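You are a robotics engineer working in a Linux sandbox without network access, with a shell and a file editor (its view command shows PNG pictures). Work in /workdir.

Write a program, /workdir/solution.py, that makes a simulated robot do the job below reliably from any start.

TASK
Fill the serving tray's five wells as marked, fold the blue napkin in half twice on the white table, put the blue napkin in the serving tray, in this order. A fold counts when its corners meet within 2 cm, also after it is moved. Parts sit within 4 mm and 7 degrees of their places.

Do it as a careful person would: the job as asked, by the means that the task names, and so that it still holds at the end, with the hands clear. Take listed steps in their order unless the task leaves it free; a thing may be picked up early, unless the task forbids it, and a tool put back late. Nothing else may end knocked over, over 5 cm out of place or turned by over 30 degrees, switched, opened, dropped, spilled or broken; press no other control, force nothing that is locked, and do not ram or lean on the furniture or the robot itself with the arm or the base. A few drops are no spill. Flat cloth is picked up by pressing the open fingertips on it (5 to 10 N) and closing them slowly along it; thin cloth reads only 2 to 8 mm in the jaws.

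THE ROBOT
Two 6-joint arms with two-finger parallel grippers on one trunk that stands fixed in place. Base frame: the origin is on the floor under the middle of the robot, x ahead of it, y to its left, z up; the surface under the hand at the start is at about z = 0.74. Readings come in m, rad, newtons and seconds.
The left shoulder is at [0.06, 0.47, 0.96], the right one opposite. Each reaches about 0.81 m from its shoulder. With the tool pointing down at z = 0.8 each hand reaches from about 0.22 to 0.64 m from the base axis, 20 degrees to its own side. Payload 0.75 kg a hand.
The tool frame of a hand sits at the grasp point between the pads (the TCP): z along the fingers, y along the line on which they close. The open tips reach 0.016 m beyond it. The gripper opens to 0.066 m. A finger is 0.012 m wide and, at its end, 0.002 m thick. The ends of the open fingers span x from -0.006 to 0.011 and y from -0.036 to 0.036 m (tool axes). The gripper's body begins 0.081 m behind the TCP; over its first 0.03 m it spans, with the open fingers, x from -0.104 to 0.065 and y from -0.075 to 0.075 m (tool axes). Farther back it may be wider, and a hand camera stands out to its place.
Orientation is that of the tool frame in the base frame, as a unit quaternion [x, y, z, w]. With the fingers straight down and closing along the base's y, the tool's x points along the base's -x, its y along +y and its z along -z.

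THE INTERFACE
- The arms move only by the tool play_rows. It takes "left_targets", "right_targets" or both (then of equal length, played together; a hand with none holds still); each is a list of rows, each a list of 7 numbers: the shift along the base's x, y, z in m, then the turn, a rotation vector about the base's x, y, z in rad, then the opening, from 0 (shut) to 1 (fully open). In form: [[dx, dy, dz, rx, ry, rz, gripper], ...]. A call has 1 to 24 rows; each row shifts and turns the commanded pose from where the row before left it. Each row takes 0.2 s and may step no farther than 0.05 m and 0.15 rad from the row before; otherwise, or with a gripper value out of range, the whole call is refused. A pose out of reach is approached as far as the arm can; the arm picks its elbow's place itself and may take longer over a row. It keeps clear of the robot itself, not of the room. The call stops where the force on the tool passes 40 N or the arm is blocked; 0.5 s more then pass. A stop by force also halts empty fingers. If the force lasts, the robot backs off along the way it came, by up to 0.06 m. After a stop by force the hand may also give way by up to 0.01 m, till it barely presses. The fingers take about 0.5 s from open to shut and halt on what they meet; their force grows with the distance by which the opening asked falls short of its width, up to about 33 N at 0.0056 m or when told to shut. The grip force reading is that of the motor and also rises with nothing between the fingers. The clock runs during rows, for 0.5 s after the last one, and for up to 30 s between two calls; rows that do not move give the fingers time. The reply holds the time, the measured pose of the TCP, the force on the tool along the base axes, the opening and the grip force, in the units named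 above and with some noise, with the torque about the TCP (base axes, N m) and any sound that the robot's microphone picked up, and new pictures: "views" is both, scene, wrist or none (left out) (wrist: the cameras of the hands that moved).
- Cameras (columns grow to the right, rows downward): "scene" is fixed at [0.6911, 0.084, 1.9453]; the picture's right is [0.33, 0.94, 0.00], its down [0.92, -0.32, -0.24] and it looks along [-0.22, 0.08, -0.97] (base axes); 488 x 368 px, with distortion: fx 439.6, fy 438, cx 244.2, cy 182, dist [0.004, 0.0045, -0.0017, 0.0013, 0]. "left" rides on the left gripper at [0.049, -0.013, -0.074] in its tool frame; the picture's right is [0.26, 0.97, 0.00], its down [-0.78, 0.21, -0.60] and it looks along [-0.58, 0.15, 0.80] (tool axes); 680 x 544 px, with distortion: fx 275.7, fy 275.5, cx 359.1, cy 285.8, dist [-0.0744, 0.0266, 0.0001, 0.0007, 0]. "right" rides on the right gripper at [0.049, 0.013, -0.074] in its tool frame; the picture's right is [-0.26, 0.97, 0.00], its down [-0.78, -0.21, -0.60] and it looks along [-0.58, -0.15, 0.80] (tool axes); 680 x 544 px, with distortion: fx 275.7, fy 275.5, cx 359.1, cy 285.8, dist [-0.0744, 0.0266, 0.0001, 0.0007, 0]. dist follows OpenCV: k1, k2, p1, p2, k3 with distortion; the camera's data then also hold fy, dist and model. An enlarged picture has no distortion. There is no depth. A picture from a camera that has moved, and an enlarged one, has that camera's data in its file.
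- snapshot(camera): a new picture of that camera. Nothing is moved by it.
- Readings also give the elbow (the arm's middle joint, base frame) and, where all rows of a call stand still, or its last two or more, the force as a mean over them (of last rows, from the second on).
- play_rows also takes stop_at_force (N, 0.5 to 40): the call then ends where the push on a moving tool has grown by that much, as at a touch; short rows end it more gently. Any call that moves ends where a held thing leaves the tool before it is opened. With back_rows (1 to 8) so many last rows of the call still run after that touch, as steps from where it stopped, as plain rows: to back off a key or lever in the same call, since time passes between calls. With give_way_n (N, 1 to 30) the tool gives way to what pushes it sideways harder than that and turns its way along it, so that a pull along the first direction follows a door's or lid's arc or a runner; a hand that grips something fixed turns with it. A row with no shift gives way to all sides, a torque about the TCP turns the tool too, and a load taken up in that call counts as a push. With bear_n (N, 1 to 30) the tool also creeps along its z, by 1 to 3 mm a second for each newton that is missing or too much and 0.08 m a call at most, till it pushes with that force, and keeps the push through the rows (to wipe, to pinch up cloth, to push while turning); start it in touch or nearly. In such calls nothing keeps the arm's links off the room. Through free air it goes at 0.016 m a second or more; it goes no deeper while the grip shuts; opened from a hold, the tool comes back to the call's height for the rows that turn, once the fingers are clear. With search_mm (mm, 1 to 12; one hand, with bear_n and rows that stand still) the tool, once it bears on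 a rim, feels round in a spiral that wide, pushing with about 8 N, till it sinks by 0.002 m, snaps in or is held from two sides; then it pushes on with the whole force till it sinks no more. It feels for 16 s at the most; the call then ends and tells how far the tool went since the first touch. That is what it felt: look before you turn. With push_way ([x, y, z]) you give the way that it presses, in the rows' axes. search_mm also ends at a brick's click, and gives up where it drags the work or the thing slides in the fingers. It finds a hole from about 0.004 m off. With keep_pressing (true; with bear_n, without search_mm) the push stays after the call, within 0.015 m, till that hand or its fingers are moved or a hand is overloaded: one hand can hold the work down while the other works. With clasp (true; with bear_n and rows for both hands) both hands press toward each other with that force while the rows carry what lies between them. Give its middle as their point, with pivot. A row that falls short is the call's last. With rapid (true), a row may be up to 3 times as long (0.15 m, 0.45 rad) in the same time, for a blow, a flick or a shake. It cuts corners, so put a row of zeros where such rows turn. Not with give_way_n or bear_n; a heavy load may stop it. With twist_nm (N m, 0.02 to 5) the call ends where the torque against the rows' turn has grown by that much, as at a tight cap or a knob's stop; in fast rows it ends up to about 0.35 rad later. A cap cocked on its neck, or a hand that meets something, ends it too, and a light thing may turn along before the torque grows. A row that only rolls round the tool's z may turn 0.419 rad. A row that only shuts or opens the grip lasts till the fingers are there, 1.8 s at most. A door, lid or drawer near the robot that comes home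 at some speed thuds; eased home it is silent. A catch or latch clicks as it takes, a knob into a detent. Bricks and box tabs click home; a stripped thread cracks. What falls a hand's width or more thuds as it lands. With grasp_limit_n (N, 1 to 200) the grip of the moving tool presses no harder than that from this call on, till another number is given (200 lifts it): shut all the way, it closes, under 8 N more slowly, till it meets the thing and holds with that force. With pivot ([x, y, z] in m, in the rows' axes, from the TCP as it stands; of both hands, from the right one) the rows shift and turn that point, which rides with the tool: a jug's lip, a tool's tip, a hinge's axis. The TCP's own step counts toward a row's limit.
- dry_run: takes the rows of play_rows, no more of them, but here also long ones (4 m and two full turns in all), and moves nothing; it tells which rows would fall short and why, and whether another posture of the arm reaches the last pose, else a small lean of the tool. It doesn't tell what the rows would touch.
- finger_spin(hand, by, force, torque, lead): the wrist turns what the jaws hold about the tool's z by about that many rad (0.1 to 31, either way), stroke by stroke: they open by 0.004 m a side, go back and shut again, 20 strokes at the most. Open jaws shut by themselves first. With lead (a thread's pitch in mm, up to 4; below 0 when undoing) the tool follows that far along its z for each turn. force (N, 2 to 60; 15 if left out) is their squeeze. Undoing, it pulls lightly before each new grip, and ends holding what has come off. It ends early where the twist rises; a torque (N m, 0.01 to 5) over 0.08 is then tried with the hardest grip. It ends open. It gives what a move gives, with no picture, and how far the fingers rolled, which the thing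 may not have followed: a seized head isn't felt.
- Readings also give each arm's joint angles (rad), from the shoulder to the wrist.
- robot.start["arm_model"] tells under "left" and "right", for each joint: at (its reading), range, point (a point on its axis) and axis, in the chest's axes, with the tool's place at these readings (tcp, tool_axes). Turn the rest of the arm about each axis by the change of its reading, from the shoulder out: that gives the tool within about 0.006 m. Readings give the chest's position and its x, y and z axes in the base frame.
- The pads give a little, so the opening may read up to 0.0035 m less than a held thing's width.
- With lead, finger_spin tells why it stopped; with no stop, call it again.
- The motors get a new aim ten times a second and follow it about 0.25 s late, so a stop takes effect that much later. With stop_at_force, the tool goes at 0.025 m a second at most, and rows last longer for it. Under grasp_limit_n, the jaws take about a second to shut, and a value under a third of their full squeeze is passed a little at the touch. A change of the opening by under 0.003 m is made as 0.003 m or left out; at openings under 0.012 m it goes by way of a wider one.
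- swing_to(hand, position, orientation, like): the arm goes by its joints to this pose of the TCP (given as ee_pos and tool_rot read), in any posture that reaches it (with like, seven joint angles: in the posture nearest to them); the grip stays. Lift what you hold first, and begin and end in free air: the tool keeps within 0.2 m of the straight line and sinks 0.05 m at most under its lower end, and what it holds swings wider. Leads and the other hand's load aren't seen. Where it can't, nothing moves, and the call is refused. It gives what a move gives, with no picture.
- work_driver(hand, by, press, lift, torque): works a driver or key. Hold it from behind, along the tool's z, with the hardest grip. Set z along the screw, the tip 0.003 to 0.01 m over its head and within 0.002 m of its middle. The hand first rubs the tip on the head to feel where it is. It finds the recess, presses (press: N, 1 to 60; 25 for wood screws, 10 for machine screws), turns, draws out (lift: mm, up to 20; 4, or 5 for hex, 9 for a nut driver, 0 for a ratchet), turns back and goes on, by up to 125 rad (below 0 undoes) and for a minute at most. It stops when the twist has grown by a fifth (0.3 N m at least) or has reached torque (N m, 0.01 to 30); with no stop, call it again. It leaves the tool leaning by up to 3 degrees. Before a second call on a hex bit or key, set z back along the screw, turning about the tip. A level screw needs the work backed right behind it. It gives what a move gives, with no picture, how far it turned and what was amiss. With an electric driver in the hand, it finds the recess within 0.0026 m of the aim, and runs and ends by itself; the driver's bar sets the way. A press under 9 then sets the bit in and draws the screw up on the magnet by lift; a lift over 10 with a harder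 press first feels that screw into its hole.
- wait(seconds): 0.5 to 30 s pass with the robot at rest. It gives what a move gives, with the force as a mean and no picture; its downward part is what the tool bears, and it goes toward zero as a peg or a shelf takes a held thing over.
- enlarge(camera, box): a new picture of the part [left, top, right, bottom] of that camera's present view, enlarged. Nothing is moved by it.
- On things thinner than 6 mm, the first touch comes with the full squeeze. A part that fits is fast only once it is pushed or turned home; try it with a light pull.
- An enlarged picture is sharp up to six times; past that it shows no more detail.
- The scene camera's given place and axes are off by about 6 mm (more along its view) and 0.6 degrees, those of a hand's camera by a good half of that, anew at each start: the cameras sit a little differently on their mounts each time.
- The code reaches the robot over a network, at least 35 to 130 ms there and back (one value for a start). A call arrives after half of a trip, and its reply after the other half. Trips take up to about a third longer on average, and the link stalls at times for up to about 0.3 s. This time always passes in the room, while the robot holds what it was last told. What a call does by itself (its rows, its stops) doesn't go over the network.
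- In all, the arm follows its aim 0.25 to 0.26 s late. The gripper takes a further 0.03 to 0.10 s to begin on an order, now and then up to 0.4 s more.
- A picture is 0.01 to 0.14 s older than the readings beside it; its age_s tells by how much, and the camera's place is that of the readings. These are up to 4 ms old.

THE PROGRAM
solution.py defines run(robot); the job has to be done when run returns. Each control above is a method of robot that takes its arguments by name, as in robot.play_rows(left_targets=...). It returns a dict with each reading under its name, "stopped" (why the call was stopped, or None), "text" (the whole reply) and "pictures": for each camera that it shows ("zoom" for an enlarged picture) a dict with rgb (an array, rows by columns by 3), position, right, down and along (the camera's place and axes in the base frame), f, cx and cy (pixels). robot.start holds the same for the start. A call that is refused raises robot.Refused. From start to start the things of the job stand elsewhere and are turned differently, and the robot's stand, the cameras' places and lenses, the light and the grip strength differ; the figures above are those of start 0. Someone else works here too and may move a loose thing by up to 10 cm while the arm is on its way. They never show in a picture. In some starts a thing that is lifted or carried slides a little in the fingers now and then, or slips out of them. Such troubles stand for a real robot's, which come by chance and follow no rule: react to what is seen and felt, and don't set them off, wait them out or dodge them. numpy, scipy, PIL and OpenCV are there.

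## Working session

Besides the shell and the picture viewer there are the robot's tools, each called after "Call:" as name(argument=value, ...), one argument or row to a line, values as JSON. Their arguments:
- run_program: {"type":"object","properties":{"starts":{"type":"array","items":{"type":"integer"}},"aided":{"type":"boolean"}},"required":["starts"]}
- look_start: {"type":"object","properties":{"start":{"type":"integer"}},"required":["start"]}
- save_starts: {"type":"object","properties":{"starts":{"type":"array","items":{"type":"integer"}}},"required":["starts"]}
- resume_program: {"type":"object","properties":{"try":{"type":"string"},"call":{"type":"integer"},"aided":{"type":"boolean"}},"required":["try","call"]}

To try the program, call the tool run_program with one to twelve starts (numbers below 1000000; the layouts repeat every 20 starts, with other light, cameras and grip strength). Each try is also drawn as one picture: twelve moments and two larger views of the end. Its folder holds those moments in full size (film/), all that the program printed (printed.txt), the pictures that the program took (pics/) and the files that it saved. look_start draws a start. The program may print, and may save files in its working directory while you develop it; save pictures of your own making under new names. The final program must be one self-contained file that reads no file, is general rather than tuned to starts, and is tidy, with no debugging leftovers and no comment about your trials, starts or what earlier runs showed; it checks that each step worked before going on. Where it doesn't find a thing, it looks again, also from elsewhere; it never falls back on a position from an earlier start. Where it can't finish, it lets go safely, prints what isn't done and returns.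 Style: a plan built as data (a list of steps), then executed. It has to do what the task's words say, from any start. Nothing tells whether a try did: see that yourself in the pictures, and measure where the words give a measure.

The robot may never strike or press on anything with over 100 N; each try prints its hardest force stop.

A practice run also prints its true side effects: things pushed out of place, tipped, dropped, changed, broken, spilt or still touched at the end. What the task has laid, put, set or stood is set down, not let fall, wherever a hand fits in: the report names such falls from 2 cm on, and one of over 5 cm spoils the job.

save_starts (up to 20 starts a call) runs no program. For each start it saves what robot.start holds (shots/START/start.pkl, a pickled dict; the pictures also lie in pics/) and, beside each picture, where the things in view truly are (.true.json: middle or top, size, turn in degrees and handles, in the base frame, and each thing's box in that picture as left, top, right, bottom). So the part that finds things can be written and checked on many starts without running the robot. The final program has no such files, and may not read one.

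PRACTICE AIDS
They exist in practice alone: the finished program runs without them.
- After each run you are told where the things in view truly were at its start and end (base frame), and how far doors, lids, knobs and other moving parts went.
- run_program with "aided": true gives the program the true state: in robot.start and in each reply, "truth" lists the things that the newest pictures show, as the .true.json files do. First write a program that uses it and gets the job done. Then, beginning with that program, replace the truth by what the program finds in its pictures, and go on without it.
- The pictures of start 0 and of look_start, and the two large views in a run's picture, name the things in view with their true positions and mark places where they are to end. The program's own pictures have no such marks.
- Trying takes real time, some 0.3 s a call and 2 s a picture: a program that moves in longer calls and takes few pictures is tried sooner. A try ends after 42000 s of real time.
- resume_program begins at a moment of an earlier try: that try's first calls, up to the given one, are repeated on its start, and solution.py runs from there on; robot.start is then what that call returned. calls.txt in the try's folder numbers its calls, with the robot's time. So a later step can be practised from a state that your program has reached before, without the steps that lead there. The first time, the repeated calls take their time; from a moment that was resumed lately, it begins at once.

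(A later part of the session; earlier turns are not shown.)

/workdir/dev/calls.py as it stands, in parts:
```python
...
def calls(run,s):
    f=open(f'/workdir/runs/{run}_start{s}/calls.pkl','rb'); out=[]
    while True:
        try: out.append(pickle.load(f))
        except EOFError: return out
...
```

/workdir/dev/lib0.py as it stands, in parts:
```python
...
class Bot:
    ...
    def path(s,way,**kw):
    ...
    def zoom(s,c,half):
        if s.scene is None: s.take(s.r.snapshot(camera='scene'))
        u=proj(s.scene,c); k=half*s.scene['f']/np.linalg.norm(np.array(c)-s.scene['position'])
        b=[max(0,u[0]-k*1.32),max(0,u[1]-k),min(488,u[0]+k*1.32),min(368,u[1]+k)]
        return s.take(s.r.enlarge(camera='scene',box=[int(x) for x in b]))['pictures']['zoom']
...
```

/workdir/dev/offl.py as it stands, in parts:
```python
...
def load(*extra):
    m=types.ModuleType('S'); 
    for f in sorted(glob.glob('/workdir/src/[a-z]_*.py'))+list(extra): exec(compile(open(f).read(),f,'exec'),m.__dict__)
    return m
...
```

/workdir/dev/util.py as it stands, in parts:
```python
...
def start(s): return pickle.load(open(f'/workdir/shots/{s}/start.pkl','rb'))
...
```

Call:
run_program(
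  starts=[100,101,102,103,104,105,106,107,108,109,110,111],
)

```text
start 100: the program ran to its end; ended at 413 s after 219 calls; force stops 0; side effects: none; picture: runs/048_start100/film.png
truly, at the start (base frame, m): serving tray middle [0.568, 0.34, 0.756], turned 86.0 degrees; juice glass middle [0.585, 0.424, 0.786], turned 86.0 degrees; green dip pot middle [0.676, 0.372, 0.769], turned 86.0 degrees; yellow butter pot middle [0.668, 0.272, 0.767], turned 86.0 degrees; white salt shaker middle [0.571, 0.245, 0.773], turned 86.0 degrees; black pepper shaker middle [0.578, 0.329, 0.773], turned 86.0 degrees; blue napkin middle [0.445, -0.02, 0.74], its own corners [[0.261, 0.169, 0.741], [0.259, -0.194, 0.741], [0.62, -0.203, 0.741], [0.622, 0.161, 0.741]], 100% lying open; white table top [0.52, 0.13, 0.74], turned -90.0 degrees; serving tray top [0.61, 0.337, 0.746], turned 86.0 degrees
truly, at the end (base frame, m): serving tray middle [0.568, 0.34, 0.756], turned 86.0 degrees; juice glass middle [0.432, 0.239, 0.798], turned 50.0 degrees; green dip pot middle [0.438, 0.308, 0.781], turned 46.0 degrees; yellow butter pot middle [0.442, 0.37, 0.779], turned 74.0 degrees; white salt shaker middle [0.445, 0.422, 0.785], turned 109.0 degrees; black pepper shaker middle [0.449, 0.469, 0.785], turned 112.0 degrees; blue napkin middle [0.613, 0.325, 0.749], its own corners [[0.706, 0.245, 0.749], [0.701, 0.24, 0.747], [0.698, 0.234, 0.747], [0.697, 0.246, 0.749]], 27% lying open; white table top [0.52, 0.13, 0.74], turned -90.0 degrees; serving tray top [0.61, 0.337, 0.746], turned 86.0 degrees; yellow screw cap middle [0.28, -0.493, 0.757], turned 0.0 degrees; blue screw cap middle [0.28, -0.558, 0.757], turned 0.0 degrees; red screw cap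 middle [0.28, -0.428, 0.757], turned 0.0 degrees; white dripper middle [0.355, -0.501, 0.76], turned 0.0 degrees; green screw cap middle [0.28, -0.623, 0.757], turned 0.0 degrees; white dripper middle [0.355, -0.549, 0.76], turned 0.0 degrees; white dripper middle [0.355, -0.453, 0.76], turned 0.0 degrees
Done: find the tray and its parts.
Trying again: the butter pot or the tray has moved.
Done: stand the butter pot in its well.
Done: stand the dip pot in its well.
Done: stand the salt shaker in its well.
Done: stand the pepper shaker in its well.
Done: stand the juice glass in its well.
Done: fold the napkin in half.
Done: take the folded napkin's open corner.
Done: fold the napkin in half again.
Done: lay the napkin in the tray.
Done: check the filled tray.

start 101: the program ran to its end; ended at 394 s after 207 calls; force stops 0; side effects: none; picture: runs/048_start101/film.png
truly, at the start (base frame, m): serving tray middle [0.503, 0.396, 0.756], turned -98.0 degrees; juice glass middle [0.481, 0.313, 0.786], turned -98.0 degrees; green dip pot middle [0.393, 0.371, 0.769], turned -98.0 degrees; yellow butter pot middle [0.407, 0.47, 0.767], turned -98.0 degrees; white salt shaker middle [0.506, 0.492, 0.773], turned -98.0 degrees; black pepper shaker middle [0.494, 0.407, 0.773], turned -98.0 degrees; blue napkin middle [0.485, -0.081, 0.74], its own corners [[0.329, 0.131, 0.741], [0.28, -0.227, 0.741], [0.633, -0.286, 0.741], [0.685, 0.074, 0.741]], 100% lying open; white table top [0.52, 0.13, 0.74], turned -90.0 degrees; serving tray top [0.462, 0.402, 0.746], turned -98.0 degrees
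truly, at the end (base frame, m): serving tray middle [0.503, 0.396, 0.756], turned -98.0 degrees; juice glass middle [0.645, 0.491, 0.798], turned -87.0 degrees; green dip pot middle [0.635, 0.42, 0.781], turned -100.0 degrees; yellow butter pot middle [0.627, 0.359, 0.779], turned -109.0 degrees; white salt shaker middle [0.62, 0.307, 0.785], turned -107.0 degrees; black pepper shaker middle [0.615, 0.258, 0.785], turned -86.0 degrees; blue napkin middle [0.457, 0.392, 0.749], its own corners [[0.537, 0.298, 0.748], [0.526, 0.291, 0.747], [0.525, 0.287, 0.748], [0.526, 0.299, 0.749]], 27% lying open; white table top [0.52, 0.13, 0.74], turned -90.0 degrees; serving tray top [0.462, 0.401, 0.746], turned -98.0 degrees; yellow screw cap middle [0.28, -0.493, 0.757], turned 0.0 degrees; blue screw cap middle [0.28, -0.558, 0.757], turned 0.0 degrees; red screw cap middle [0.28, -0.428, 0.757], turned 0.0 degrees; green screw cap middle [0.28, -0.623, 0.757], turned 0.0 degrees; white dripper middle [0.355, -0.501, 0.76], turned 0.0 degrees; white dripper middle [0.355, -0.549, 0.76], turned 0.0 degrees; white dripper middle [0.355, -0.453, 0.76], turned 0.0 degrees
Done: find the tray and its parts.
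Done: stand the butter pot in its well.
Done: stand the dip pot in its well.
Done: stand the salt shaker in its well.
Trying again: the pepper shaker or the tray has moved.
Trying again: the pepper shaker is caught on the rim.
Done: stand the pepper shaker in its well.
Done: stand the juice glass in its well.
Done: fold the napkin in half.
Done: take the folded napkin's open corner.
Done: fold the napkin in half again.
Done: lay the napkin in the tray.
Done: check the filled tray.

start 102: the program ran to its end; ended at 379 s after 206 calls; force stops 0; side effects: none; picture: runs/048_start102/film.png
truly, at the start (base frame, m): serving tray middle [0.565, 0.343, 0.756], turned -88.0 degrees; juice glass middle [0.557, 0.258, 0.786], turned -88.0 degrees; green dip pot middle [0.461, 0.3, 0.769], turned -88.0 degrees; yellow butter pot middle [0.458, 0.4, 0.767], turned -88.0 degrees; white salt shaker middle [0.552, 0.438, 0.773], turned -88.0 degrees; black pepper shaker middle [0.554, 0.353, 0.773], turned -88.0 degrees; blue napkin middle [0.442, -0.074, 0.74], its own corners [[0.27, 0.125, 0.741], [0.247, -0.237, 0.741], [0.606, -0.266, 0.741], [0.628, 0.096, 0.741]], 100% lying open; white table top [0.52, 0.13, 0.74], turned -90.0 degrees; serving tray top [0.523, 0.342, 0.746], turned -88.0 degrees
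truly, at the end (base frame, m): serving tray middle [0.564, 0.344, 0.756], turned -88.0 degrees; juice glass middle [0.688, 0.46, 0.798], turned -80.0 degrees; green dip pot middle [0.69, 0.391, 0.781], turned -45.0 degrees; yellow butter pot middle [0.693, 0.327, 0.779], turned -160.0 degrees; white salt shaker middle [0.693, 0.274, 0.785], turned -119.0 degrees; black pepper shaker middle [0.694, 0.227, 0.785], turned -99.0 degrees; blue napkin middle [0.521, 0.333, 0.749], its own corners [[0.616, 0.252, 0.748], [0.61, 0.25, 0.747], [0.609, 0.247, 0.747], [0.605, 0.252, 0.748]], 26% lying open; white table top [0.52, 0.13, 0.74], turned -90.0 degrees; serving tray top [0.522, 0.343, 0.746], turned -88.0 degrees; yellow screw cap middle [0.28, -0.493, 0.757], turned 0.0 degrees; blue screw cap middle [0.28, -0.558, 0.757], turned 0.0 degrees; red screw cap middle [0.28, -0.428, 0.757], turned 0.0 degrees; white dripper middle [0.355, -0.501, 0.76], turned 0.0 degrees; white dripper middle [0.355, -0.549, 0.76], turned 0.0 degrees; green screw cap middle [0.28, -0.623, 0.757], turned 0.0 degrees; white dripper middle [0.355, -0.453, 0.76], turned 0.0 degrees
Done: find the tray and its parts.
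Done: stand the butter pot in its well.
Trying again: the dip pot or the tray has moved.
Done: stand the dip pot in its well.
Done: stand the salt shaker in its well.
Trying again: the pepper shaker is caught on the rim.
Done: stand the pepper shaker in its well.
Done: stand the juice glass in its well.
Done: fold the napkin in half.
Done: take the folded napkin's open corner.
Done: fold the napkin in half again.
Done: lay the napkin in the tray.
Done: check the filled tray.

start 103: the program ran to its end; ended at 424 s after 239 calls; force stops 0; side effects: none; picture: runs/048_start103/film.png
truly, at the start (base frame, m): serving tray middle [0.558, 0.372, 0.756], turned -77.0 degrees; juice glass middle [0.567, 0.287, 0.786], turned -77.0 degrees; green dip pot middle [0.464, 0.31, 0.769], turned -77.0 degrees; yellow butter pot middle [0.442, 0.408, 0.767], turned -77.0 degrees; white salt shaker middle [0.527, 0.463, 0.773], turned -77.0 degrees; black pepper shaker middle [0.546, 0.38, 0.773], turned -77.0 degrees; blue napkin middle [0.495, -0.02, 0.74], its own corners [[0.311, 0.169, 0.741], [0.309, -0.194, 0.741], [0.67, -0.203, 0.741], [0.672, 0.161, 0.741]], 100% lying open; white table top [0.57, 0.13, 0.74], turned -90.0 degrees; serving tray top [0.517, 0.363, 0.746], turned -77.0 degrees
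truly, at the end (base frame, m): serving tray middle [0.558, 0.372, 0.756], turned -77.0 degrees; juice glass middle [0.66, 0.509, 0.798], turned -53.0 degrees; green dip pot middle [0.673, 0.442, 0.781], turned -81.0 degrees; yellow butter pot middle [0.688, 0.38, 0.779], turned 55.0 degrees; white salt shaker middle [0.697, 0.328, 0.785], turned -107.0 degrees; black pepper shaker middle [0.708, 0.282, 0.785], turned -89.0 degrees; blue napkin middle [0.521, 0.359, 0.75], its own corners [[0.63, 0.304, 0.748], [0.63, 0.302, 0.747], [0.63, 0.3, 0.747], [0.62, 0.3, 0.748]], 27% lying open; white table top [0.57, 0.13, 0.74], turned -90.0 degrees; serving tray top [0.518, 0.363, 0.746], turned -77.0 degrees; yellow screw cap middle [0.33, -0.493, 0.757], turned 0.0 degrees; red screw cap middle [0.33, -0.428, 0.757], turned 0.0 degrees; blue screw cap middle [0.33, -0.558, 0.757], turned 0.0 degrees; green screw cap middle [0.33, -0.623, 0.757], turned 0.0 degrees; white dripper middle [0.405, -0.501, 0.76], turned 0.0 degrees; white dripper middle [0.405, -0.549, 0.76], turned 0.0 degrees; dripper stand middle [0.405, -0.525, 0.748], turned -90.0 degrees
Done: find the tray and its parts.
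Done: stand the butter pot in its well.
Trying again: the dip pot is caught on the rim.
Done: stand the dip pot in its well.
Done: stand the salt shaker in its well.
Trying again: the pepper shaker or the tray has moved.
Done: stand the pepper shaker in its well.
Trying again: the juice glass is caught on the rim.
Done: stand the juice glass in its well.
Done: fold the napkin in half.
Done: take the folded napkin's open corner.
Done: fold the napkin in half again.
Done: lay the napkin in the tray.
Done: check the filled tray.

start 104: the program ran to its end; ended at 306 s after 170 calls; force stops 0; side effects: none; picture: runs/048_start104/film.png
truly, at the start (base frame, m): serving tray middle [0.465, 0.354, 0.756], turned -94.0 degrees; juice glass middle [0.45, 0.27, 0.786], turned -94.0 degrees; green dip pot middle [0.358, 0.321, 0.769], turned -94.0 degrees; yellow butter pot middle [0.364, 0.421, 0.767], turned -94.0 degrees; white salt shaker middle [0.461, 0.45, 0.773], turned -94.0 degrees; black pepper shaker middle [0.456, 0.365, 0.773], turned -94.0 degrees; blue napkin middle [0.477, -0.009, 0.74], its own corners [[0.269, 0.152, 0.741], [0.318, -0.206, 0.741], [0.675, -0.165, 0.741], [0.626, 0.194, 0.741]], 100% lying open; white table top [0.57, 0.13, 0.74], turned -90.0 degrees; serving tray top [0.424, 0.357, 0.746], turned -94.0 degrees
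truly, at the end (base frame, m): serving tray middle [0.465, 0.354, 0.756], turned -94.0 degrees; juice glass middle [0.601, 0.458, 0.798], turned -69.0 degrees; green dip pot middle [0.597, 0.389, 0.781], turned -117.0 degrees; yellow butter pot middle [0.593, 0.326, 0.779], turned -93.0 degrees; white salt shaker middle [0.588, 0.275, 0.785], turned -105.0 degrees; black pepper shaker middle [0.586, 0.226, 0.785], turned -117.0 degrees; blue napkin middle [0.421, 0.349, 0.749], its own corners [[0.507, 0.26, 0.748], [0.498, 0.256, 0.747], [0.498, 0.254, 0.747], [0.497, 0.26, 0.749]], 26% lying open; white table top [0.57, 0.13, 0.74], turned -90.0 degrees; serving tray top [0.424, 0.357, 0.746], turned -94.0 degrees; yellow screw cap middle [0.33, -0.493, 0.757], turned 0.0 degrees; blue screw cap middle [0.33, -0.558, 0.757], turned 0.0 degrees; red screw cap middle [0.33, -0.428, 0.757], turned 0.0 degrees; green screw cap middle [0.33, -0.623, 0.757], turned 0.0 degrees; white dripper middle [0.405, -0.501, 0.76], turned 0.0 degrees; white dripper middle [0.405, -0.549, 0.76], turned 0.0 degrees; dripper stand middle [0.405, -0.525, 0.748], turned -90.0 degrees
Done: find the tray and its parts.
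Done: stand the butter pot in its well.
Done: stand the dip pot in its well.
Done: stand the salt shaker in its well.
Done: stand the pepper shaker in its well.
Done: stand the juice glass in its well.
Done: fold the napkin in half.
Done: take the folded napkin's open corner.
Done: fold the napkin in half again.
Done: lay the napkin in the tray.
Done: check the filled tray.

start 105: the program ran to its end; ended at 315 s after 163 calls; force stops 0; side effects: none; picture: runs/048_start105/film.png
truly, at the start (base frame, m): serving tray middle [0.476, 0.392, 0.756], turned 81.0 degrees; juice glass middle [0.499, 0.475, 0.786], turned 81.0 degrees; green dip pot middle [0.586, 0.416, 0.769], turned 81.0 degrees; yellow butter pot middle [0.57, 0.317, 0.767], turned 81.0 degrees; white salt shaker middle [0.471, 0.297, 0.773], turned 81.0 degrees; black pepper shaker middle [0.484, 0.381, 0.773], turned 81.0 degrees; blue napkin middle [0.479, -0.053, 0.74], its own corners [[0.296, 0.136, 0.741], [0.293, -0.227, 0.741], [0.653, -0.236, 0.741], [0.656, 0.127, 0.741]], 100% lying open; white table top [0.57, 0.13, 0.74], turned -90.0 degrees; serving tray top [0.517, 0.386, 0.746], turned 81.0 degrees
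truly, at the end (base frame, m): serving tray middle [0.476, 0.392, 0.756], turned 81.0 degrees; juice glass middle [0.332, 0.301, 0.798], turned 11.0 degrees; green dip pot middle [0.342, 0.369, 0.781], turned 69.0 degrees; yellow butter pot middle [0.352, 0.432, 0.779], turned 92.0 degrees; white salt shaker middle [0.361, 0.485, 0.785], turned 106.0 degrees; black pepper shaker middle [0.367, 0.53, 0.785], turned 118.0 degrees; blue napkin middle [0.518, 0.375, 0.75], its own corners [[0.599, 0.282, 0.748], [0.598, 0.281, 0.747], [0.598, 0.279, 0.747], [0.587, 0.283, 0.749]], 27% lying open; white table top [0.57, 0.13, 0.74], turned -90.0 degrees; serving tray top [0.517, 0.386, 0.746], turned 81.0 degrees; yellow screw cap middle [0.33, -0.493, 0.757], turned 0.0 degrees; blue screw cap middle [0.33, -0.558, 0.757], turned 0.0 degrees; red screw cap middle [0.33, -0.428, 0.757], turned 0.0 degrees; green screw cap middle [0.33, -0.623, 0.757], turned 0.0 degrees; white dripper middle [0.405, -0.501, 0.76], turned 0.0 degrees; white dripper middle [0.405, -0.549, 0.76], turned 0.0 degrees; white dripper middle [0.405, -0.453, 0.76], turned 0.0 degrees
Done: find the tray and its parts.
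Done: stand the butter pot in its well.
Done: stand the dip pot in its well.
Done: stand the salt shaker in its well.
Done: stand the pepper shaker in its well.
Trying again: the juice glass or the tray has moved.
Done: stand the juice glass in its well.
Done: fold the napkin in half.
Done: take the folded napkin's open corner.
Done: fold the napkin in half again.
Done: lay the napkin in the tray.
Stopped: a part has left its well.
Not done: check the filled tray.

start 106: the program ran to its end; ended at 263 s after 130 calls; force stops 0; side effects: none; picture: runs/048_start106/film.png
truly, at the start (base frame, m): serving tray middle [0.495, 0.377, 0.756], turned -93.0 degrees; juice glass middle [0.481, 0.293, 0.786], turned -93.0 degrees; green dip pot middle [0.388, 0.342, 0.769], turned -93.0 degrees; yellow butter pot middle [0.392, 0.442, 0.767], turned -93.0 degrees; white salt shaker middle [0.489, 0.472, 0.773], turned -93.0 degrees; black pepper shaker middle [0.485, 0.387, 0.773], turned -93.0 degrees; blue napkin middle [0.468, 0.057, 0.741], its own corners [[0.271, 0.231, 0.741], [0.298, -0.131, 0.741], [0.656, -0.11, 0.741], [0.628, 0.22, 0.777]], 100% lying open; white table top [0.52, 0.18, 0.74], turned -90.0 degrees; serving tray top [0.453, 0.379, 0.746], turned -93.0 degrees; red screw cap middle [0.28, -0.378, 0.757], turned 0.0 degrees; white dripper middle [0.355, -0.403, 0.76], turned 0.0 degrees
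truly, at the end (base frame, m): serving tray middle [0.495, 0.377, 0.756], turned -93.0 degrees; juice glass middle [0.481, 0.293, 0.786], turned -93.0 degrees; green dip pot middle [0.624, 0.415, 0.781], turned -59.0 degrees; yellow butter pot middle [0.623, 0.351, 0.779], turned -96.0 degrees; white salt shaker middle [0.62, 0.298, 0.785], turned -91.0 degrees; black pepper shaker middle [0.539, 0.396, 0.76], turned -84.0 degrees; blue napkin middle [0.468, 0.057, 0.741], its own corners [[0.271, 0.231, 0.741], [0.298, -0.131, 0.741], [0.656, -0.11, 0.741], [0.628, 0.22, 0.777]], 100% lying open; white table top [0.52, 0.18, 0.74], turned -90.0 degrees; serving tray top [0.453, 0.379, 0.746], turned -93.0 degrees; blue screw cap middle [0.28, -0.508, 0.757], turned 0.0 degrees; yellow screw cap middle [0.28, -0.443, 0.757], turned 0.0 degrees; green screw cap middle [0.28, -0.573, 0.757], turned 0.0 degrees; white dripper middle [0.355, -0.499, 0.76], turned 0.0 degrees; white dripper middle [0.355, -0.451, 0.76], turned 0.0 degrees; white dripper middle [0.355, -0.547, 0.76], turned 0.0 degrees; red screw cap middle [0.28, -0.378, 0.757], turned 0.0 degrees
Done: find the tray and its parts.
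Done: stand the butter pot in its well.
Trying again: the dip pot is caught on the rim.
Done: stand the dip pot in its well.
Done: stand the salt shaker in its well.
Trying again: the pepper shaker or the tray has moved.
Trying again: an arm was stopped on its way (stopped in row 5 (left hand): the held thing left the tool; the commanded pose is now the measured one).
Stopped: the pepper shaker is not in its well.
Not done: stand the pepper shaker in its well; stand the juice glass in its well; fold the napkin in half; take the folded napkin's open corner; fold the napkin in half again; lay the napkin in the tray; check the filled tray.

start 107: the program ran to its end; ended at 281 s after 145 calls; force stops 0; side effects: none; picture: runs/048_start107/film.png
truly, at the start (base frame, m): serving tray middle [0.461, 0.385, 0.756], turned 177.0 degrees; juice glass middle [0.377, 0.399, 0.786], turned 177.0 degrees; green dip pot middle [0.427, 0.492, 0.769], turned 177.0 degrees; yellow butter pot middle [0.526, 0.487, 0.767], turned 177.0 degrees; white salt shaker middle [0.557, 0.39, 0.773], turned 177.0 degrees; black pepper shaker middle [0.472, 0.394, 0.773], turned 177.0 degrees; blue napkin middle [0.481, -0.078, 0.74], its own corners [[0.306, 0.119, 0.741], [0.288, -0.244, 0.741], [0.647, -0.268, 0.741], [0.665, 0.094, 0.741]], 100% lying open; white table top [0.57, 0.13, 0.74], turned -90.0 degrees; serving tray top [0.463, 0.426, 0.746], turned 177.0 degrees
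truly, at the end (base frame, m): serving tray middle [0.461, 0.385, 0.756], turned 177.0 degrees; juice glass middle [0.566, 0.251, 0.798], turned 178.0 degrees; green dip pot middle [0.497, 0.255, 0.781], turned 139.0 degrees; yellow butter pot middle [0.434, 0.257, 0.779], turned 153.0 degrees; white salt shaker middle [0.38, 0.26, 0.785], turned 153.0 degrees; black pepper shaker middle [0.332, 0.264, 0.785], turned 150.0 degrees; blue napkin middle [0.426, 0.42, 0.75], its own corners [[0.52, 0.342, 0.747], [0.506, 0.327, 0.747], [0.508, 0.326, 0.748], [0.509, 0.34, 0.749]], 27% lying open; white table top [0.57, 0.13, 0.74], turned -90.0 degrees; serving tray top [0.463, 0.426, 0.746], turned 177.0 degrees; yellow screw cap middle [0.33, -0.493, 0.757], turned 0.0 degrees; blue screw cap middle [0.33, -0.558, 0.757], turned 0.0 degrees; red screw cap middle [0.33, -0.428, 0.757], turned 0.0 degrees; green screw cap middle [0.33, -0.623, 0.757], turned 0.0 degrees; white dripper middle [0.405, -0.501, 0.76], turned 0.0 degrees; white dripper middle [0.405, -0.453, 0.76], turned 0.0 degrees; white dripper middle [0.405, -0.549, 0.76], turned 0.0 degrees
Done: find the tray and its parts.
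Done: stand the butter pot in its well.
Done: stand the dip pot in its well.
Done: stand the salt shaker in its well.
Done: stand the pepper shaker in its well.
Done: stand the juice glass in its well.
Done: fold the napkin in half.
Done: take the folded napkin's open corner.
Done: fold the napkin in half again.
Done: lay the napkin in the tray.
Done: check the filled tray.

start 108: the program ran to its end; ended at 281 s after 154 calls; force stops 0; side effects: none; picture: runs/048_start108/film.png
truly, at the start (base frame, m): serving tray middle [0.453, 0.354, 0.756], turned -94.0 degrees; juice glass middle [0.437, 0.27, 0.786], turned -94.0 degrees; green dip pot middle [0.346, 0.321, 0.769], turned -94.0 degrees; yellow butter pot middle [0.352, 0.421, 0.767], turned -94.0 degrees; white salt shaker middle [0.449, 0.45, 0.773], turned -94.0 degrees; black pepper shaker middle [0.444, 0.365, 0.773], turned -94.0 degrees; blue napkin middle [0.424, -0.084, 0.74], its own corners [[0.265, 0.126, 0.741], [0.219, -0.234, 0.741], [0.575, -0.287, 0.741], [0.621, 0.074, 0.741]], 100% lying open; white table top [0.52, 0.08, 0.74], turned -90.0 degrees; serving tray top [0.412, 0.357, 0.746], turned -94.0 degrees
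truly, at the end (base frame, m): serving tray middle [0.453, 0.354, 0.756], turned -94.0 degrees; juice glass middle [0.587, 0.457, 0.798], turned -69.0 degrees; green dip pot middle [0.584, 0.389, 0.781], turned -96.0 degrees; yellow butter pot middle [0.58, 0.326, 0.779], turned -94.0 degrees; white salt shaker middle [0.577, 0.273, 0.785], turned -105.0 degrees; black pepper shaker middle [0.574, 0.225, 0.785], turned -93.0 degrees; blue napkin middle [0.407, 0.35, 0.75], its own corners [[0.489, 0.259, 0.749], [0.489, 0.258, 0.747], [0.489, 0.256, 0.748], [0.48, 0.261, 0.749]], 26% lying open; white table top [0.52, 0.08, 0.74], turned -90.0 degrees; serving tray top [0.412, 0.357, 0.746], turned -94.0 degrees; red screw cap middle [0.28, -0.478, 0.757], turned 0.0 degrees; yellow screw cap middle [0.28, -0.543, 0.757], turned 0.0 degrees; white dripper middle [0.355, -0.503, 0.76], turned 0.0 degrees; white dripper middle [0.355, -0.551, 0.76], turned 0.0 degrees; blue screw cap middle [0.28, -0.608, 0.757], turned 0.0 degrees; white dripper middle [0.355, -0.599, 0.76], turned 0.0 degrees; dripper stand middle [0.355, -0.575, 0.748], turned -90.0 degrees
Done: find the tray and its parts.
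Done: stand the butter pot in its well.
Done: stand the dip pot in its well.
Done: stand the salt shaker in its well.
Done: stand the pepper shaker in its well.
Done: stand the juice glass in its well.
Done: fold the napkin in half.
Done: take the folded napkin's open corner.
Done: fold the napkin in half again.
Done: lay the napkin in the tray.
Done: check the filled tray.

start 109: the program ran to its end; ended at 295 s after 165 calls; force stops 0; side effects: none; picture: runs/048_start109/film.png
truly, at the start (base frame, m): serving tray middle [0.446, 0.347, 0.756], turned -91.0 degrees; juice glass middle [0.434, 0.262, 0.786], turned -91.0 degrees; green dip pot middle [0.34, 0.309, 0.769], turned -91.0 degrees; yellow butter pot middle [0.342, 0.409, 0.767], turned -91.0 degrees; white salt shaker middle [0.438, 0.442, 0.773], turned -91.0 degrees; black pepper shaker middle [0.436, 0.357, 0.773], turned -91.0 degrees; blue napkin middle [0.462, -0.107, 0.74], its own corners [[0.293, 0.095, 0.741], [0.264, -0.267, 0.741], [0.623, -0.302, 0.741], [0.651, 0.06, 0.741]], 100% lying open; white table top [0.52, 0.08, 0.74], turned -90.0 degrees; serving tray top [0.405, 0.348, 0.746], turned -91.0 degrees
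truly, at the end (base frame, m): serving tray middle [0.446, 0.347, 0.756], turned -91.0 degrees; juice glass middle [0.577, 0.456, 0.798], turned -54.0 degrees; green dip pot middle [0.575, 0.387, 0.781], turned -31.0 degrees; yellow butter pot middle [0.572, 0.324, 0.779], turned -91.0 degrees; white salt shaker middle [0.573, 0.271, 0.785], turned -103.0 degrees; black pepper shaker middle [0.572, 0.222, 0.785], turned -92.0 degrees; blue napkin middle [0.401, 0.342, 0.749], its own corners [[0.492, 0.255, 0.748], [0.484, 0.253, 0.747], [0.484, 0.252, 0.747], [0.481, 0.255, 0.749]], 27% lying open; white table top [0.52, 0.08, 0.74], turned -90.0 degrees; serving tray top [0.405, 0.347, 0.746], turned -91.0 degrees; red screw cap middle [0.28, -0.478, 0.757], turned 0.0 degrees; yellow screw cap middle [0.28, -0.543, 0.757], turned 0.0 degrees; white dripper middle [0.355, -0.503, 0.76], turned 0.0 degrees; blue screw cap middle [0.28, -0.608, 0.757], turned 0.0 degrees; white dripper middle [0.355, -0.551, 0.76], turned 0.0 degrees; white dripper middle [0.355, -0.599, 0.76], turned 0.0 degrees; dripper stand middle [0.355, -0.575, 0.748], turned -90.0 degrees
Done: find the tray and its parts.
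Done: stand the butter pot in its well.
Done: stand the dip pot in its well.
Done: stand the salt shaker in its well.
Done: stand the pepper shaker in its well.
Done: stand the juice glass in its well.
Done: fold the napkin in half.
Done: take the folded napkin's open corner.
Done: fold the napkin in half again.
Done: lay the napkin in the tray.
Done: check the filled tray.

start 110: the program ran to its end; ended at 189 s after 87 calls; force stops 0; side effects: none; picture: runs/048_start110/film.png
truly, at the start (base frame, m): serving tray middle [0.608, 0.373, 0.756], turned -12.0 degrees; juice glass middle [0.69, 0.347, 0.786], turned -12.0 degrees; green dip pot middle [0.627, 0.263, 0.769], turned -12.0 degrees; yellow butter pot middle [0.529, 0.283, 0.767], turned -12.0 degrees; white salt shaker middle [0.513, 0.383, 0.773], turned -12.0 degrees; black pepper shaker middle [0.597, 0.366, 0.773], turned -12.0 degrees; blue napkin middle [0.506, -0.069, 0.74], its own corners [[0.336, 0.132, 0.741], [0.309, -0.229, 0.741], [0.667, -0.263, 0.741], [0.695, 0.099, 0.741]], 100% lying open; white table top [0.57, 0.13, 0.74], turned -90.0 degrees; serving tray top [0.6, 0.333, 0.746], turned -12.0 degrees
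truly, at the end (base frame, m): serving tray middle [0.608, 0.373, 0.756], turned -11.0 degrees; juice glass middle [0.69, 0.347, 0.786], turned -11.0 degrees; green dip pot middle [0.592, 0.508, 0.781], turned 11.0 degrees; yellow butter pot middle [0.654, 0.494, 0.779], turned 101.0 degrees; white salt shaker middle [0.706, 0.484, 0.785], turned 29.0 degrees; black pepper shaker middle [0.636, 0.331, 0.76], turned 53.0 degrees; blue napkin middle [0.506, -0.069, 0.74], its own corners [[0.336, 0.132, 0.741], [0.309, -0.229, 0.741], [0.667, -0.263, 0.741], [0.695, 0.099, 0.741]], 100% lying open; white table top [0.57, 0.13, 0.74], turned -90.0 degrees; serving tray top [0.6, 0.333, 0.746], turned -11.0 degrees; yellow screw cap middle [0.33, -0.493, 0.757], turned 0.0 degrees; blue screw cap middle [0.33, -0.558, 0.757], turned 0.0 degrees; red screw cap middle [0.33, -0.428, 0.757], turned 0.0 degrees; green screw cap middle [0.33, -0.623, 0.757], turned 0.0 degrees; white dripper middle [0.405, -0.501, 0.76], turned 0.0 degrees; white dripper middle [0.405, -0.453, 0.76], turned 0.0 degrees; white dripper middle [0.405, -0.549, 0.76], turned 0.0 degrees
Done: find the tray and its parts.
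Done: stand the butter pot in its well.
Done: stand the dip pot in its well.
Done: stand the salt shaker in its well.
Trying again: an arm was stopped on its way (stopped in row 5 (left hand): the held thing left the tool; the commanded pose is now the measured one).
Stopped: the pepper shaker is not in its well.
Not done: stand the pepper shaker in its well; stand the juice glass in its well; fold the napkin in half; take the folded napkin's open corner; fold the napkin in half again; lay the napkin in the tray; check the filled tray.

start 111: the program ran to its end; ended at 292 s after 134 calls; force stops 0; side effects: none; picture: runs/048_start111/film.png
truly, at the start (base frame, m): serving tray middle [0.527, 0.384, 0.756], turned 85.0 degrees; juice glass middle [0.544, 0.468, 0.786], turned 85.0 degrees; green dip pot middle [0.635, 0.415, 0.769], turned 85.0 degrees; yellow butter pot middle [0.627, 0.316, 0.767], turned 85.0 degrees; white salt shaker middle [0.529, 0.289, 0.773], turned 85.0 degrees; black pepper shaker middle [0.536, 0.373, 0.773], turned 85.0 degrees; blue napkin middle [0.467, -0.003, 0.74], its own corners [[0.259, 0.158, 0.741], [0.308, -0.202, 0.741], [0.665, -0.159, 0.741], [0.616, 0.201, 0.741]], 100% lying open; white table top [0.52, 0.18, 0.74], turned -90.0 degrees; serving tray top [0.569, 0.381, 0.746], turned 85.0 degrees; red screw cap middle [0.28, -0.378, 0.757], turned 0.0 degrees
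truly, at the end (base frame, m): serving tray middle [0.526, 0.385, 0.756], turned 85.0 degrees; juice glass middle [0.543, 0.469, 0.786], turned 85.0 degrees; green dip pot middle [0.395, 0.352, 0.781], turned 47.0 degrees; yellow butter pot middle [0.4, 0.416, 0.779], turned 104.0 degrees; white salt shaker middle [0.492, 0.319, 0.76], turned 50.0 degrees; black pepper shaker middle [0.535, 0.374, 0.773], turned 85.0 degrees; blue napkin middle [0.467, -0.003, 0.74], its own corners [[0.259, 0.158, 0.741], [0.308, -0.202, 0.741], [0.665, -0.159, 0.741], [0.616, 0.201, 0.741]], 100% lying open; white table top [0.52, 0.18, 0.74], turned -90.0 degrees; serving tray top [0.567, 0.381, 0.746], turned 85.0 degrees; blue screw cap middle [0.28, -0.508, 0.757], turned 0.0 degrees; yellow screw cap middle [0.28, -0.443, 0.757], turned 0.0 degrees; green screw cap middle [0.28, -0.573, 0.757], turned 0.0 degrees; white dripper middle [0.355, -0.499, 0.76], turned 0.0 degrees; white dripper middle [0.355, -0.547, 0.76], turned 0.0 degrees; white dripper middle [0.355, -0.451, 0.76], turned 0.0 degrees; red screw cap middle [0.28, -0.378, 0.757], turned 0.0 degrees
Done: find the tray and its parts.
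Trying again: the butter pot or the tray has moved.
Done: stand the butter pot in its well.
Trying again: the dip pot or the tray has moved.
Done: stand the dip pot in its well.
Trying again: an arm was stopped on its way (stopped in row 5 (left hand): the held thing left the tool; the commanded pose is now the measured one).
Stopped: the salt shaker is not in its well.
Not done: stand the salt shaker in its well; stand the pepper shaker in its well; stand the juice glass in its well; fold the napkin in half; take the folded napkin's open corner; fold the napkin in half again; lay the napkin in the tray; check the filled tray.
```

```bash
cd /workdir && cp solution.py dev/solution_048.py && grep -l "left the tool" runs/*/log.txt runs/*/printed.txt 2>/dev/null | sed 's#/[a-z]*.txt##' | sort -u; python3 - <<'E'
import cv2,glob,numpy as np
out=[]
for r,k in (('048_start106',-1),('048_start110',-1),('048_start111',-1),('048_start105',-2),('043_start63',-2),('048_start107',-2)):
    fs=sorted(glob.glob(f'runs/{r}/pics/*zoom.png'))
    im=cv2.imread(fs[k]); print(fs[k],im.shape); out.append(cv2.resize(im,(650,496)))
cv2.imwrite('dev/t.png',np.vstack([np.hstack(out[:3]),np.hstack(out[3:])]))
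E
```

```text
runs/008_start2
runs/008_start4
runs/012_start3
runs/012_start4
runs/012_start8
runs/013_start2
runs/013_start9
runs/015_start5
runs/018_start11
runs/018_start3
runs/019_start0
runs/019_start1
runs/019_start10
runs/019_start11
runs/019_start15
runs/019_start2
runs/019_start3
runs/019_start4
runs/019_start5
runs/019_start7
runs/019_start8
runs/019_start9
runs/033_start0
runs/036_start0
runs/036_start17
runs/036_start6
runs/038_start0
runs/038_start18
runs/039_start41
runs/043_start60
runs/043_start63
runs/048_start106
runs/048_start110
runs/048_start111
runs/048_start106/pics/153_zoom.png (372, 488, 3)
runs/048_start110/pics/105_zoom.png (372, 488, 3)
runs/048_start111/pics/157_zoom.png (372, 488, 3)
runs/048_start105/pics/186_zoom.png (372, 488, 3)
runs/043_start63/pics/264_zoom.png (372, 488, 3)
runs/048_start107/pics/167_zoom.png (372, 488, 3)
```

View /workdir/dev/t.png

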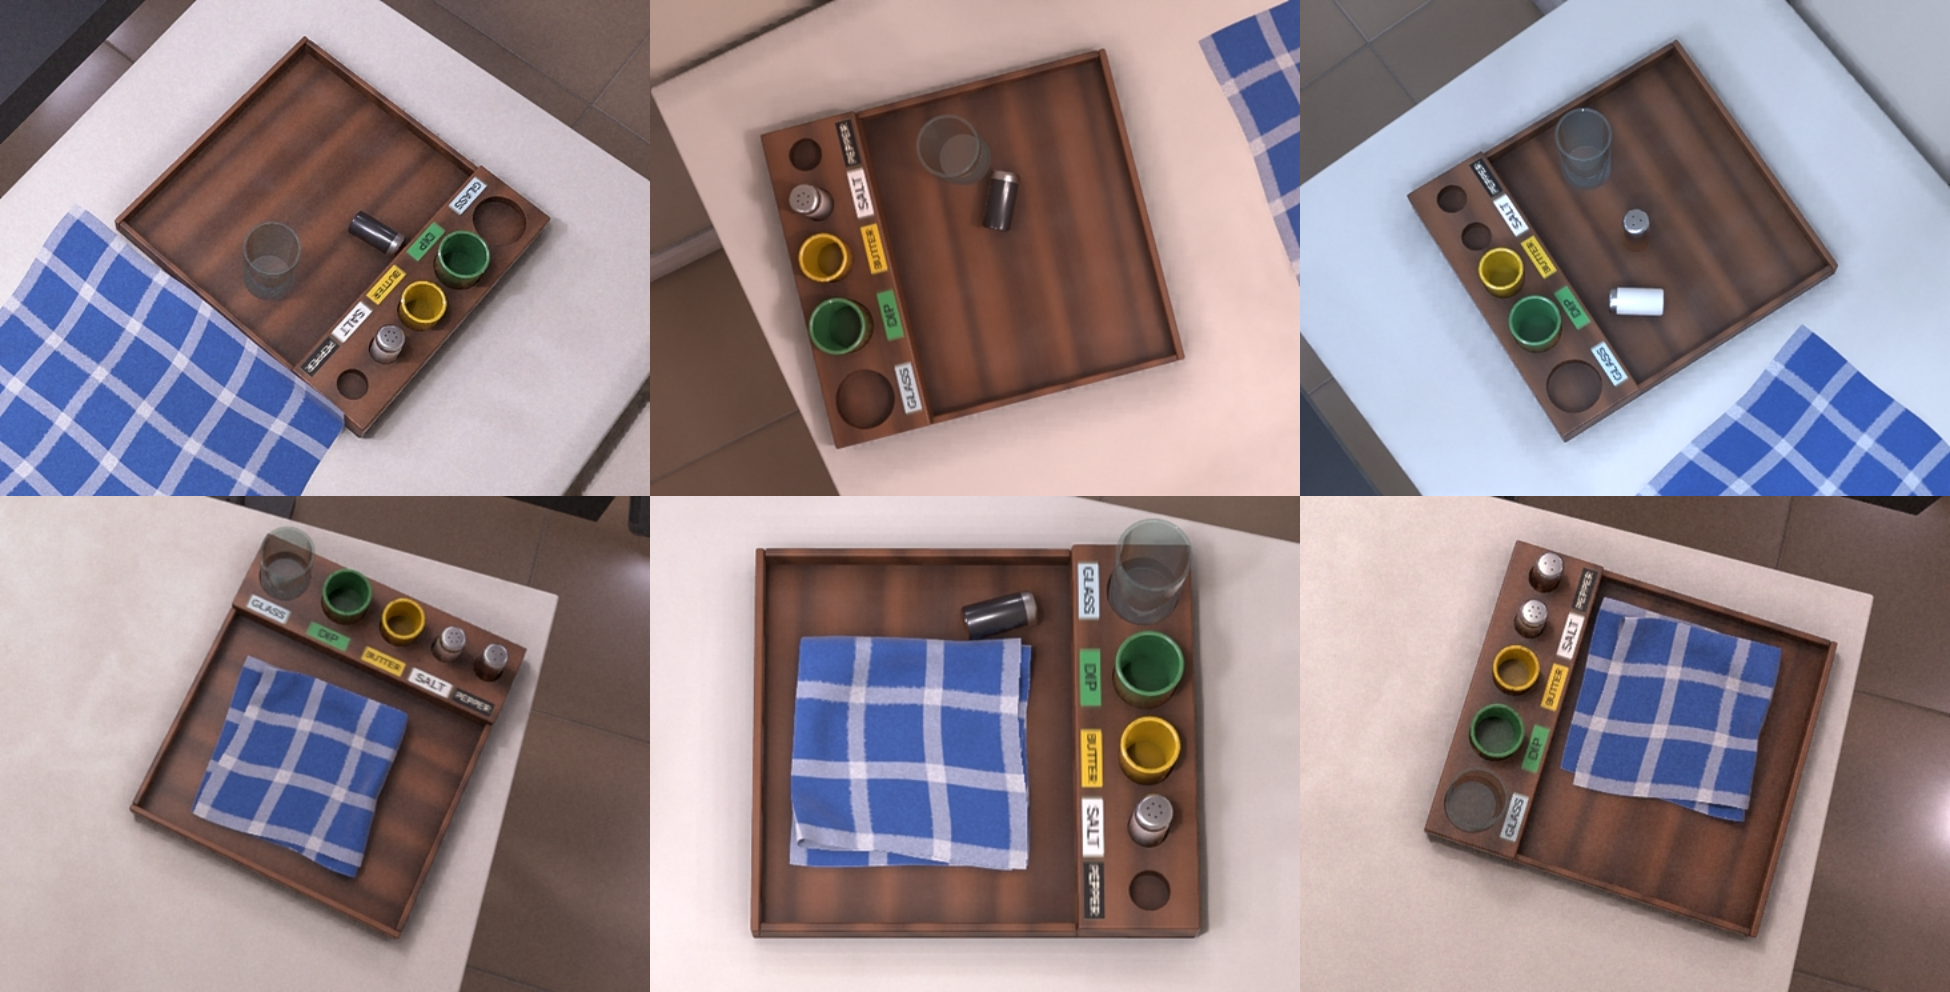

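```bash
cd /workdir && cat dev/calls.py; python3 - <<'E'
import sys; sys.path.insert(0,'dev')
from calls import calls
c=calls('043',63)
for t in c[-1][2]['truth']:
    if 'pepper' in t['name']: print(t)
import pickle,numpy as np
s=pickle.load(open('shots/0/start.pkl','rb')); print(np.array(s['arm_model']['left']['range']))
E
grep -n "left the tool" -B3 -A14 runs/043_start60/log.txt | cut -c1-200 | head -50;  grep -n "left the tool" -B3 -A8 runs/039_start41/log.txt | cut -c1-200 | head -40; grep -n "left the tool" -B2 -A22 runs/043_start63/log.txt | cut -c1-200 | head -40
```

```text
import sys,pickle,numpy as np
def calls(run,s):
    f=open(f'/workdir/runs/{run}_start{s}/calls.pkl','rb'); out=[]
    while True:
        try: out.append(pickle.load(f))
        except EOFError: return out
def napkin(r):
    for t in r.get('truth') or []:
        if t['name']=='blue napkin': return np.array(t['own_corners'])*1e3
if __name__=='__main__':
    run=sys.argv[1]; lo,hi=map(int,sys.argv[3].split(':'))
    for s in sys.argv[2].split(','):
        c=calls(run,s); print('==',s)
        for i,(n,k,r) in list(enumerate(c,1))[lo:hi or None]:
            p=napkin(r)
            if p is not None and 'left_ee_pos' in r: print(i,(1e3*np.array(r['left_ee_pos'])-[0,0,740]).round().astype(int),round(r['left_width']*1e3,1),' '.join('%d,%d,%d'%tuple(q-[0,0,740]) for q in p))
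{'name': 'black pepper shaker', 'centre': [0.556, 0.472, 0.76], 'size': [0.027, 0.027, 0.055], 'yaw': -62.0, 'tilt': 90, 'foot_top_z': [0.743, 0.776]}
[[-3.05433  3.05433]
 [-1.81514  1.22173]
 [ 0.       0.     ]
 [ 0.03491  3.10669]
 [-3.05433  3.05433]
 [-1.8326   2.19911]
 [-3.05433  3.05433]]
273-[98] t=216.7 (261) | l [585.8 431.3 818.7] e[ 0.4 -0.1 -0.1] F[-13.   2.   1.] w53.8 
274-    bearings left 86 0.74 1.0 [ 0.3  0.2  0.1 -3.   1.3 -1. ] [ 0.1  0.1 -0.1]
275-    sighted juice glass 0.63 [-2.1  0.1] [1.  0.4 1.5]
276:[99] t=218.4 (264) | l [585.1 430.8 903. ] e[152.6 188.5  40.5] F[-14.   2.  -2.] w0.0 stopped in row 5 (left hand): the held thing left the tool; the commanded pose is now the measured one stoppe
277:    NOT SEATED an arm was stopped on its way (stopped in row 5 (left hand): the held thing left the tool; the commanded pose is now the measured one)
278-[100] t=219.5 (264) | l [590.  430.8 943.2] e[ 4.9  0.  10.5] F[-1.  1. -4.] w0.0 
279-[101] t=220.9 (265) | l [590.5 431.3 946.9] e[ 5.4  0.5 14.2] F[-3.  0. -4.] w66.0 
280-[102] t=222.4 (266) | l [ 595.   431.7 1000.1] e[4.5 0.3 8.3] F[-16.   1.  -6.] w66.0 
281-[103] t=226.5 (268) | l [ 247.4  559.2 1011.2] e[ 7.4 -1.2 11.2] F[4. 1. 2.] w66.0 | r [ 239.9 -500.8 1000. ] e[-0.1 -0.8  0. ] F[-4. -1. -2.] w66.0 
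282-    tray fit 372 0.87 [ 0.6  0.6 -0.5  0.   0.  -3.2]
283-    seated? butter pot 0.65 [0. 0.]
284-    seated? dip pot 0.66 [-0.8 -0.3]
285-    seated? salt shaker 0.76 [ 0.4 -0.1]
286-    seated? pepper shaker 0.79 [ 0.8 -2. ]
287-    seated? juice glass 0.33 [8.1 0.9]
288-    spotted juice glass 0.74 [584.  434.4 826. ]
289-[106] t=231.2 (275) | l [582.3 377.7 915.4] e[ 4.9 -0.9 10.6] F[-13.   3.  -1.] w66.0 
290-    bearings left 176 0.95 1.4 [-0.1 -0.1 -0.  -0.3 -4.4 -2.2] [-0.  -0.  -0.3]
291-[107] t=234.2 (278) | l [564.3 321.4 905.7] e[0.5 1.1 0.6] F[-6.  3.  1.] w66.0 
427-    bearings left 78 0.95 0.6 [-0.1 -0.2  0.2 -1.5 -0.9 -0.6] [-0.  -0.1 -0.1]
428-    in hand 0.45 0.5 [-1.8  0.8  5.9 42.4 95.9 -4.6]
429-    foot juice glass [2.7 0.4 8.7]
430:[139] t=251.2 (373) | l [651.8 489.  814.7] e[-14.7   2.6 -33. ] F[-4. -0. -0.] w0.0 stopped in row 3 (left hand): the held thing left the tool; the commanded pose is now the measured one stopped 
431-    NOT SEATED the juice glass or the tray has moved
432-[140] t=252.2 (374) | l [658.8 489.4 856.9] e[ 7.   0.5 12.3] F[-1. -1. -5.] w0.0 
433-[141] t=253.8 (376) | l [658.8 489.5 858.8] e[ 7.   0.6 14.2] F[-3. -0. -5.] w65.8 
434-[142] t=255.2 (377) | l [665.3 490.6 918.9] e[ 6.5  1.1 15.3] F[-3. -0. -5.] w65.8 
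435-[143] t=258.4 (379) | l [ 246.5  557.  1014.5] e[ 6.5 -3.  14.7] F[5. 1. 3.] w65.8 | r [ 240.4 -500.3 1001.7] e[ 0.4 -0.3  1.7] F[ 1. -0. -2.] w66.1 
436-    tray fit 286 0.67 [-3.7  0.1  0.1  0.   0.  -1.4]
437-    seated? butter pot 0.64 [-0.1 -0.3]
438-    seated? dip pot 0.66 [-0.8 -0.3]
318-    bearings left 32 0.74 1.3 [-0.5  1.1 -0.6  0.9  3.1 -0.3] [-0.2  0.5 -0. ]
319-    sighted pepper shaker 0.66 [0.4 1.5] [ 1.3 -2.6  2.1]
320:[103] t=195.1 (250) | l [601.4 323.1 872.1] e[-100.9   63.5   34.4] F[ 0. -0.  1.] w0.0 stopped in row 6 (left hand): the held thing left the tool; the commanded pose is now the measured one stopp
321:    NOT SEATED an arm was stopped on its way (stopped in row 6 (left hand): the held thing left the tool; the commanded pose is now the measured one)
322-[104] t=196.2 (251) | l [603.9 320.6 911.2] e[ 2.4 -2.5  9.3] F[-0. -1. -5.] w0.0 
323-[105] t=197.6 (252) | l [604.5 321.  913.1] e[ 3.  -2.2 11.2] F[ 2. -1. -4.] w47.7 
324-[106] t=199.1 (253) | l [608.  318.6 967.2] e[ 3.4 -2.4  9.3] F[-0. -0. -5.] w47.7 
325-[107] t=202.6 (255) | l [ 242.8  558.6 1010.3] e[ 2.6 -1.3 10.6] F[4. 1. 2.] w47.7 | r [ 240.1 -500.  1000.2] e[0.1 0.  0.2] F[-4. -0. -3.] w66.0 
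326-    tray fit 338 0.79 [-0.5 -0.9 -0.   0.   0.  -1.7]
327-    seated? butter pot 0.77 [-1.   1.1]
328-    seated? dip pot 0.78 [ 0. -1.]
329-    seated? salt shaker 0.82 [0.4 0.8]
330-    seated? pepper shaker 0.02 [-1.9 -4.2]
331-    seated? juice glass 0.11 [1.8 3.1]
332-    spotted pepper shaker 0.39 [606.7 466.7 825.5]
333-    spotted juice glass 0.78 [555.9 267.2 826. ]
334-[110] t=207.1 (261) | l [556.8 380.8 917.2] e[ 3.2 -0.  12.4] F[-11.   1.  -0.] w64.8 
335-    bearings left 225 0.9 1.0 [ 0.4 -0.3  1.   0.6  1.1 -0.3] [ 0.2 -0.1 -0. ]
336-[111] t=210.0 (263) | l [541.1 321.2 910.4] e[ 1.8 -1.6  5.8] F[ 7. -1.  1.] w64.8 
337-    bearings left 138 1.0 0.9 [-0.5 -0.7  0.3 -0.5  1.4 -1.6] [-0.2 -0.3 -0.2]
338-    shakers [(np.float64(0.5520350833733877), 0)]
339-    grips pepper shaker 3.97 lean 38.0 -1.0 [-55.9 -55. ] room 26 5
340-[112] t=213.4 (266) | l [609.3 467.2 873. ] e[0.7 0.7 9.8] F[-2. -0.  3.] w49.6 
341-    bearings left 172 0.88 1.2 [-0.6  1.1  0.   0.6 -2.6  0.8] [-0.3  0.5  0.1]
342-    sighted pepper shaker 0.13 [12.8  8.1] [-12.5  -6.2  56.7]
343-[113] t=216.5 (268) | l [ 243.   558.8 1012.3] e[ 2.9 -1.1 12.5] F[5. 2. 2.] w49.6 | r [ 239.3 -499.3  999.6] e[-0.7  0.7 -0.4] F[4. 1. 3.] w66.0 
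```

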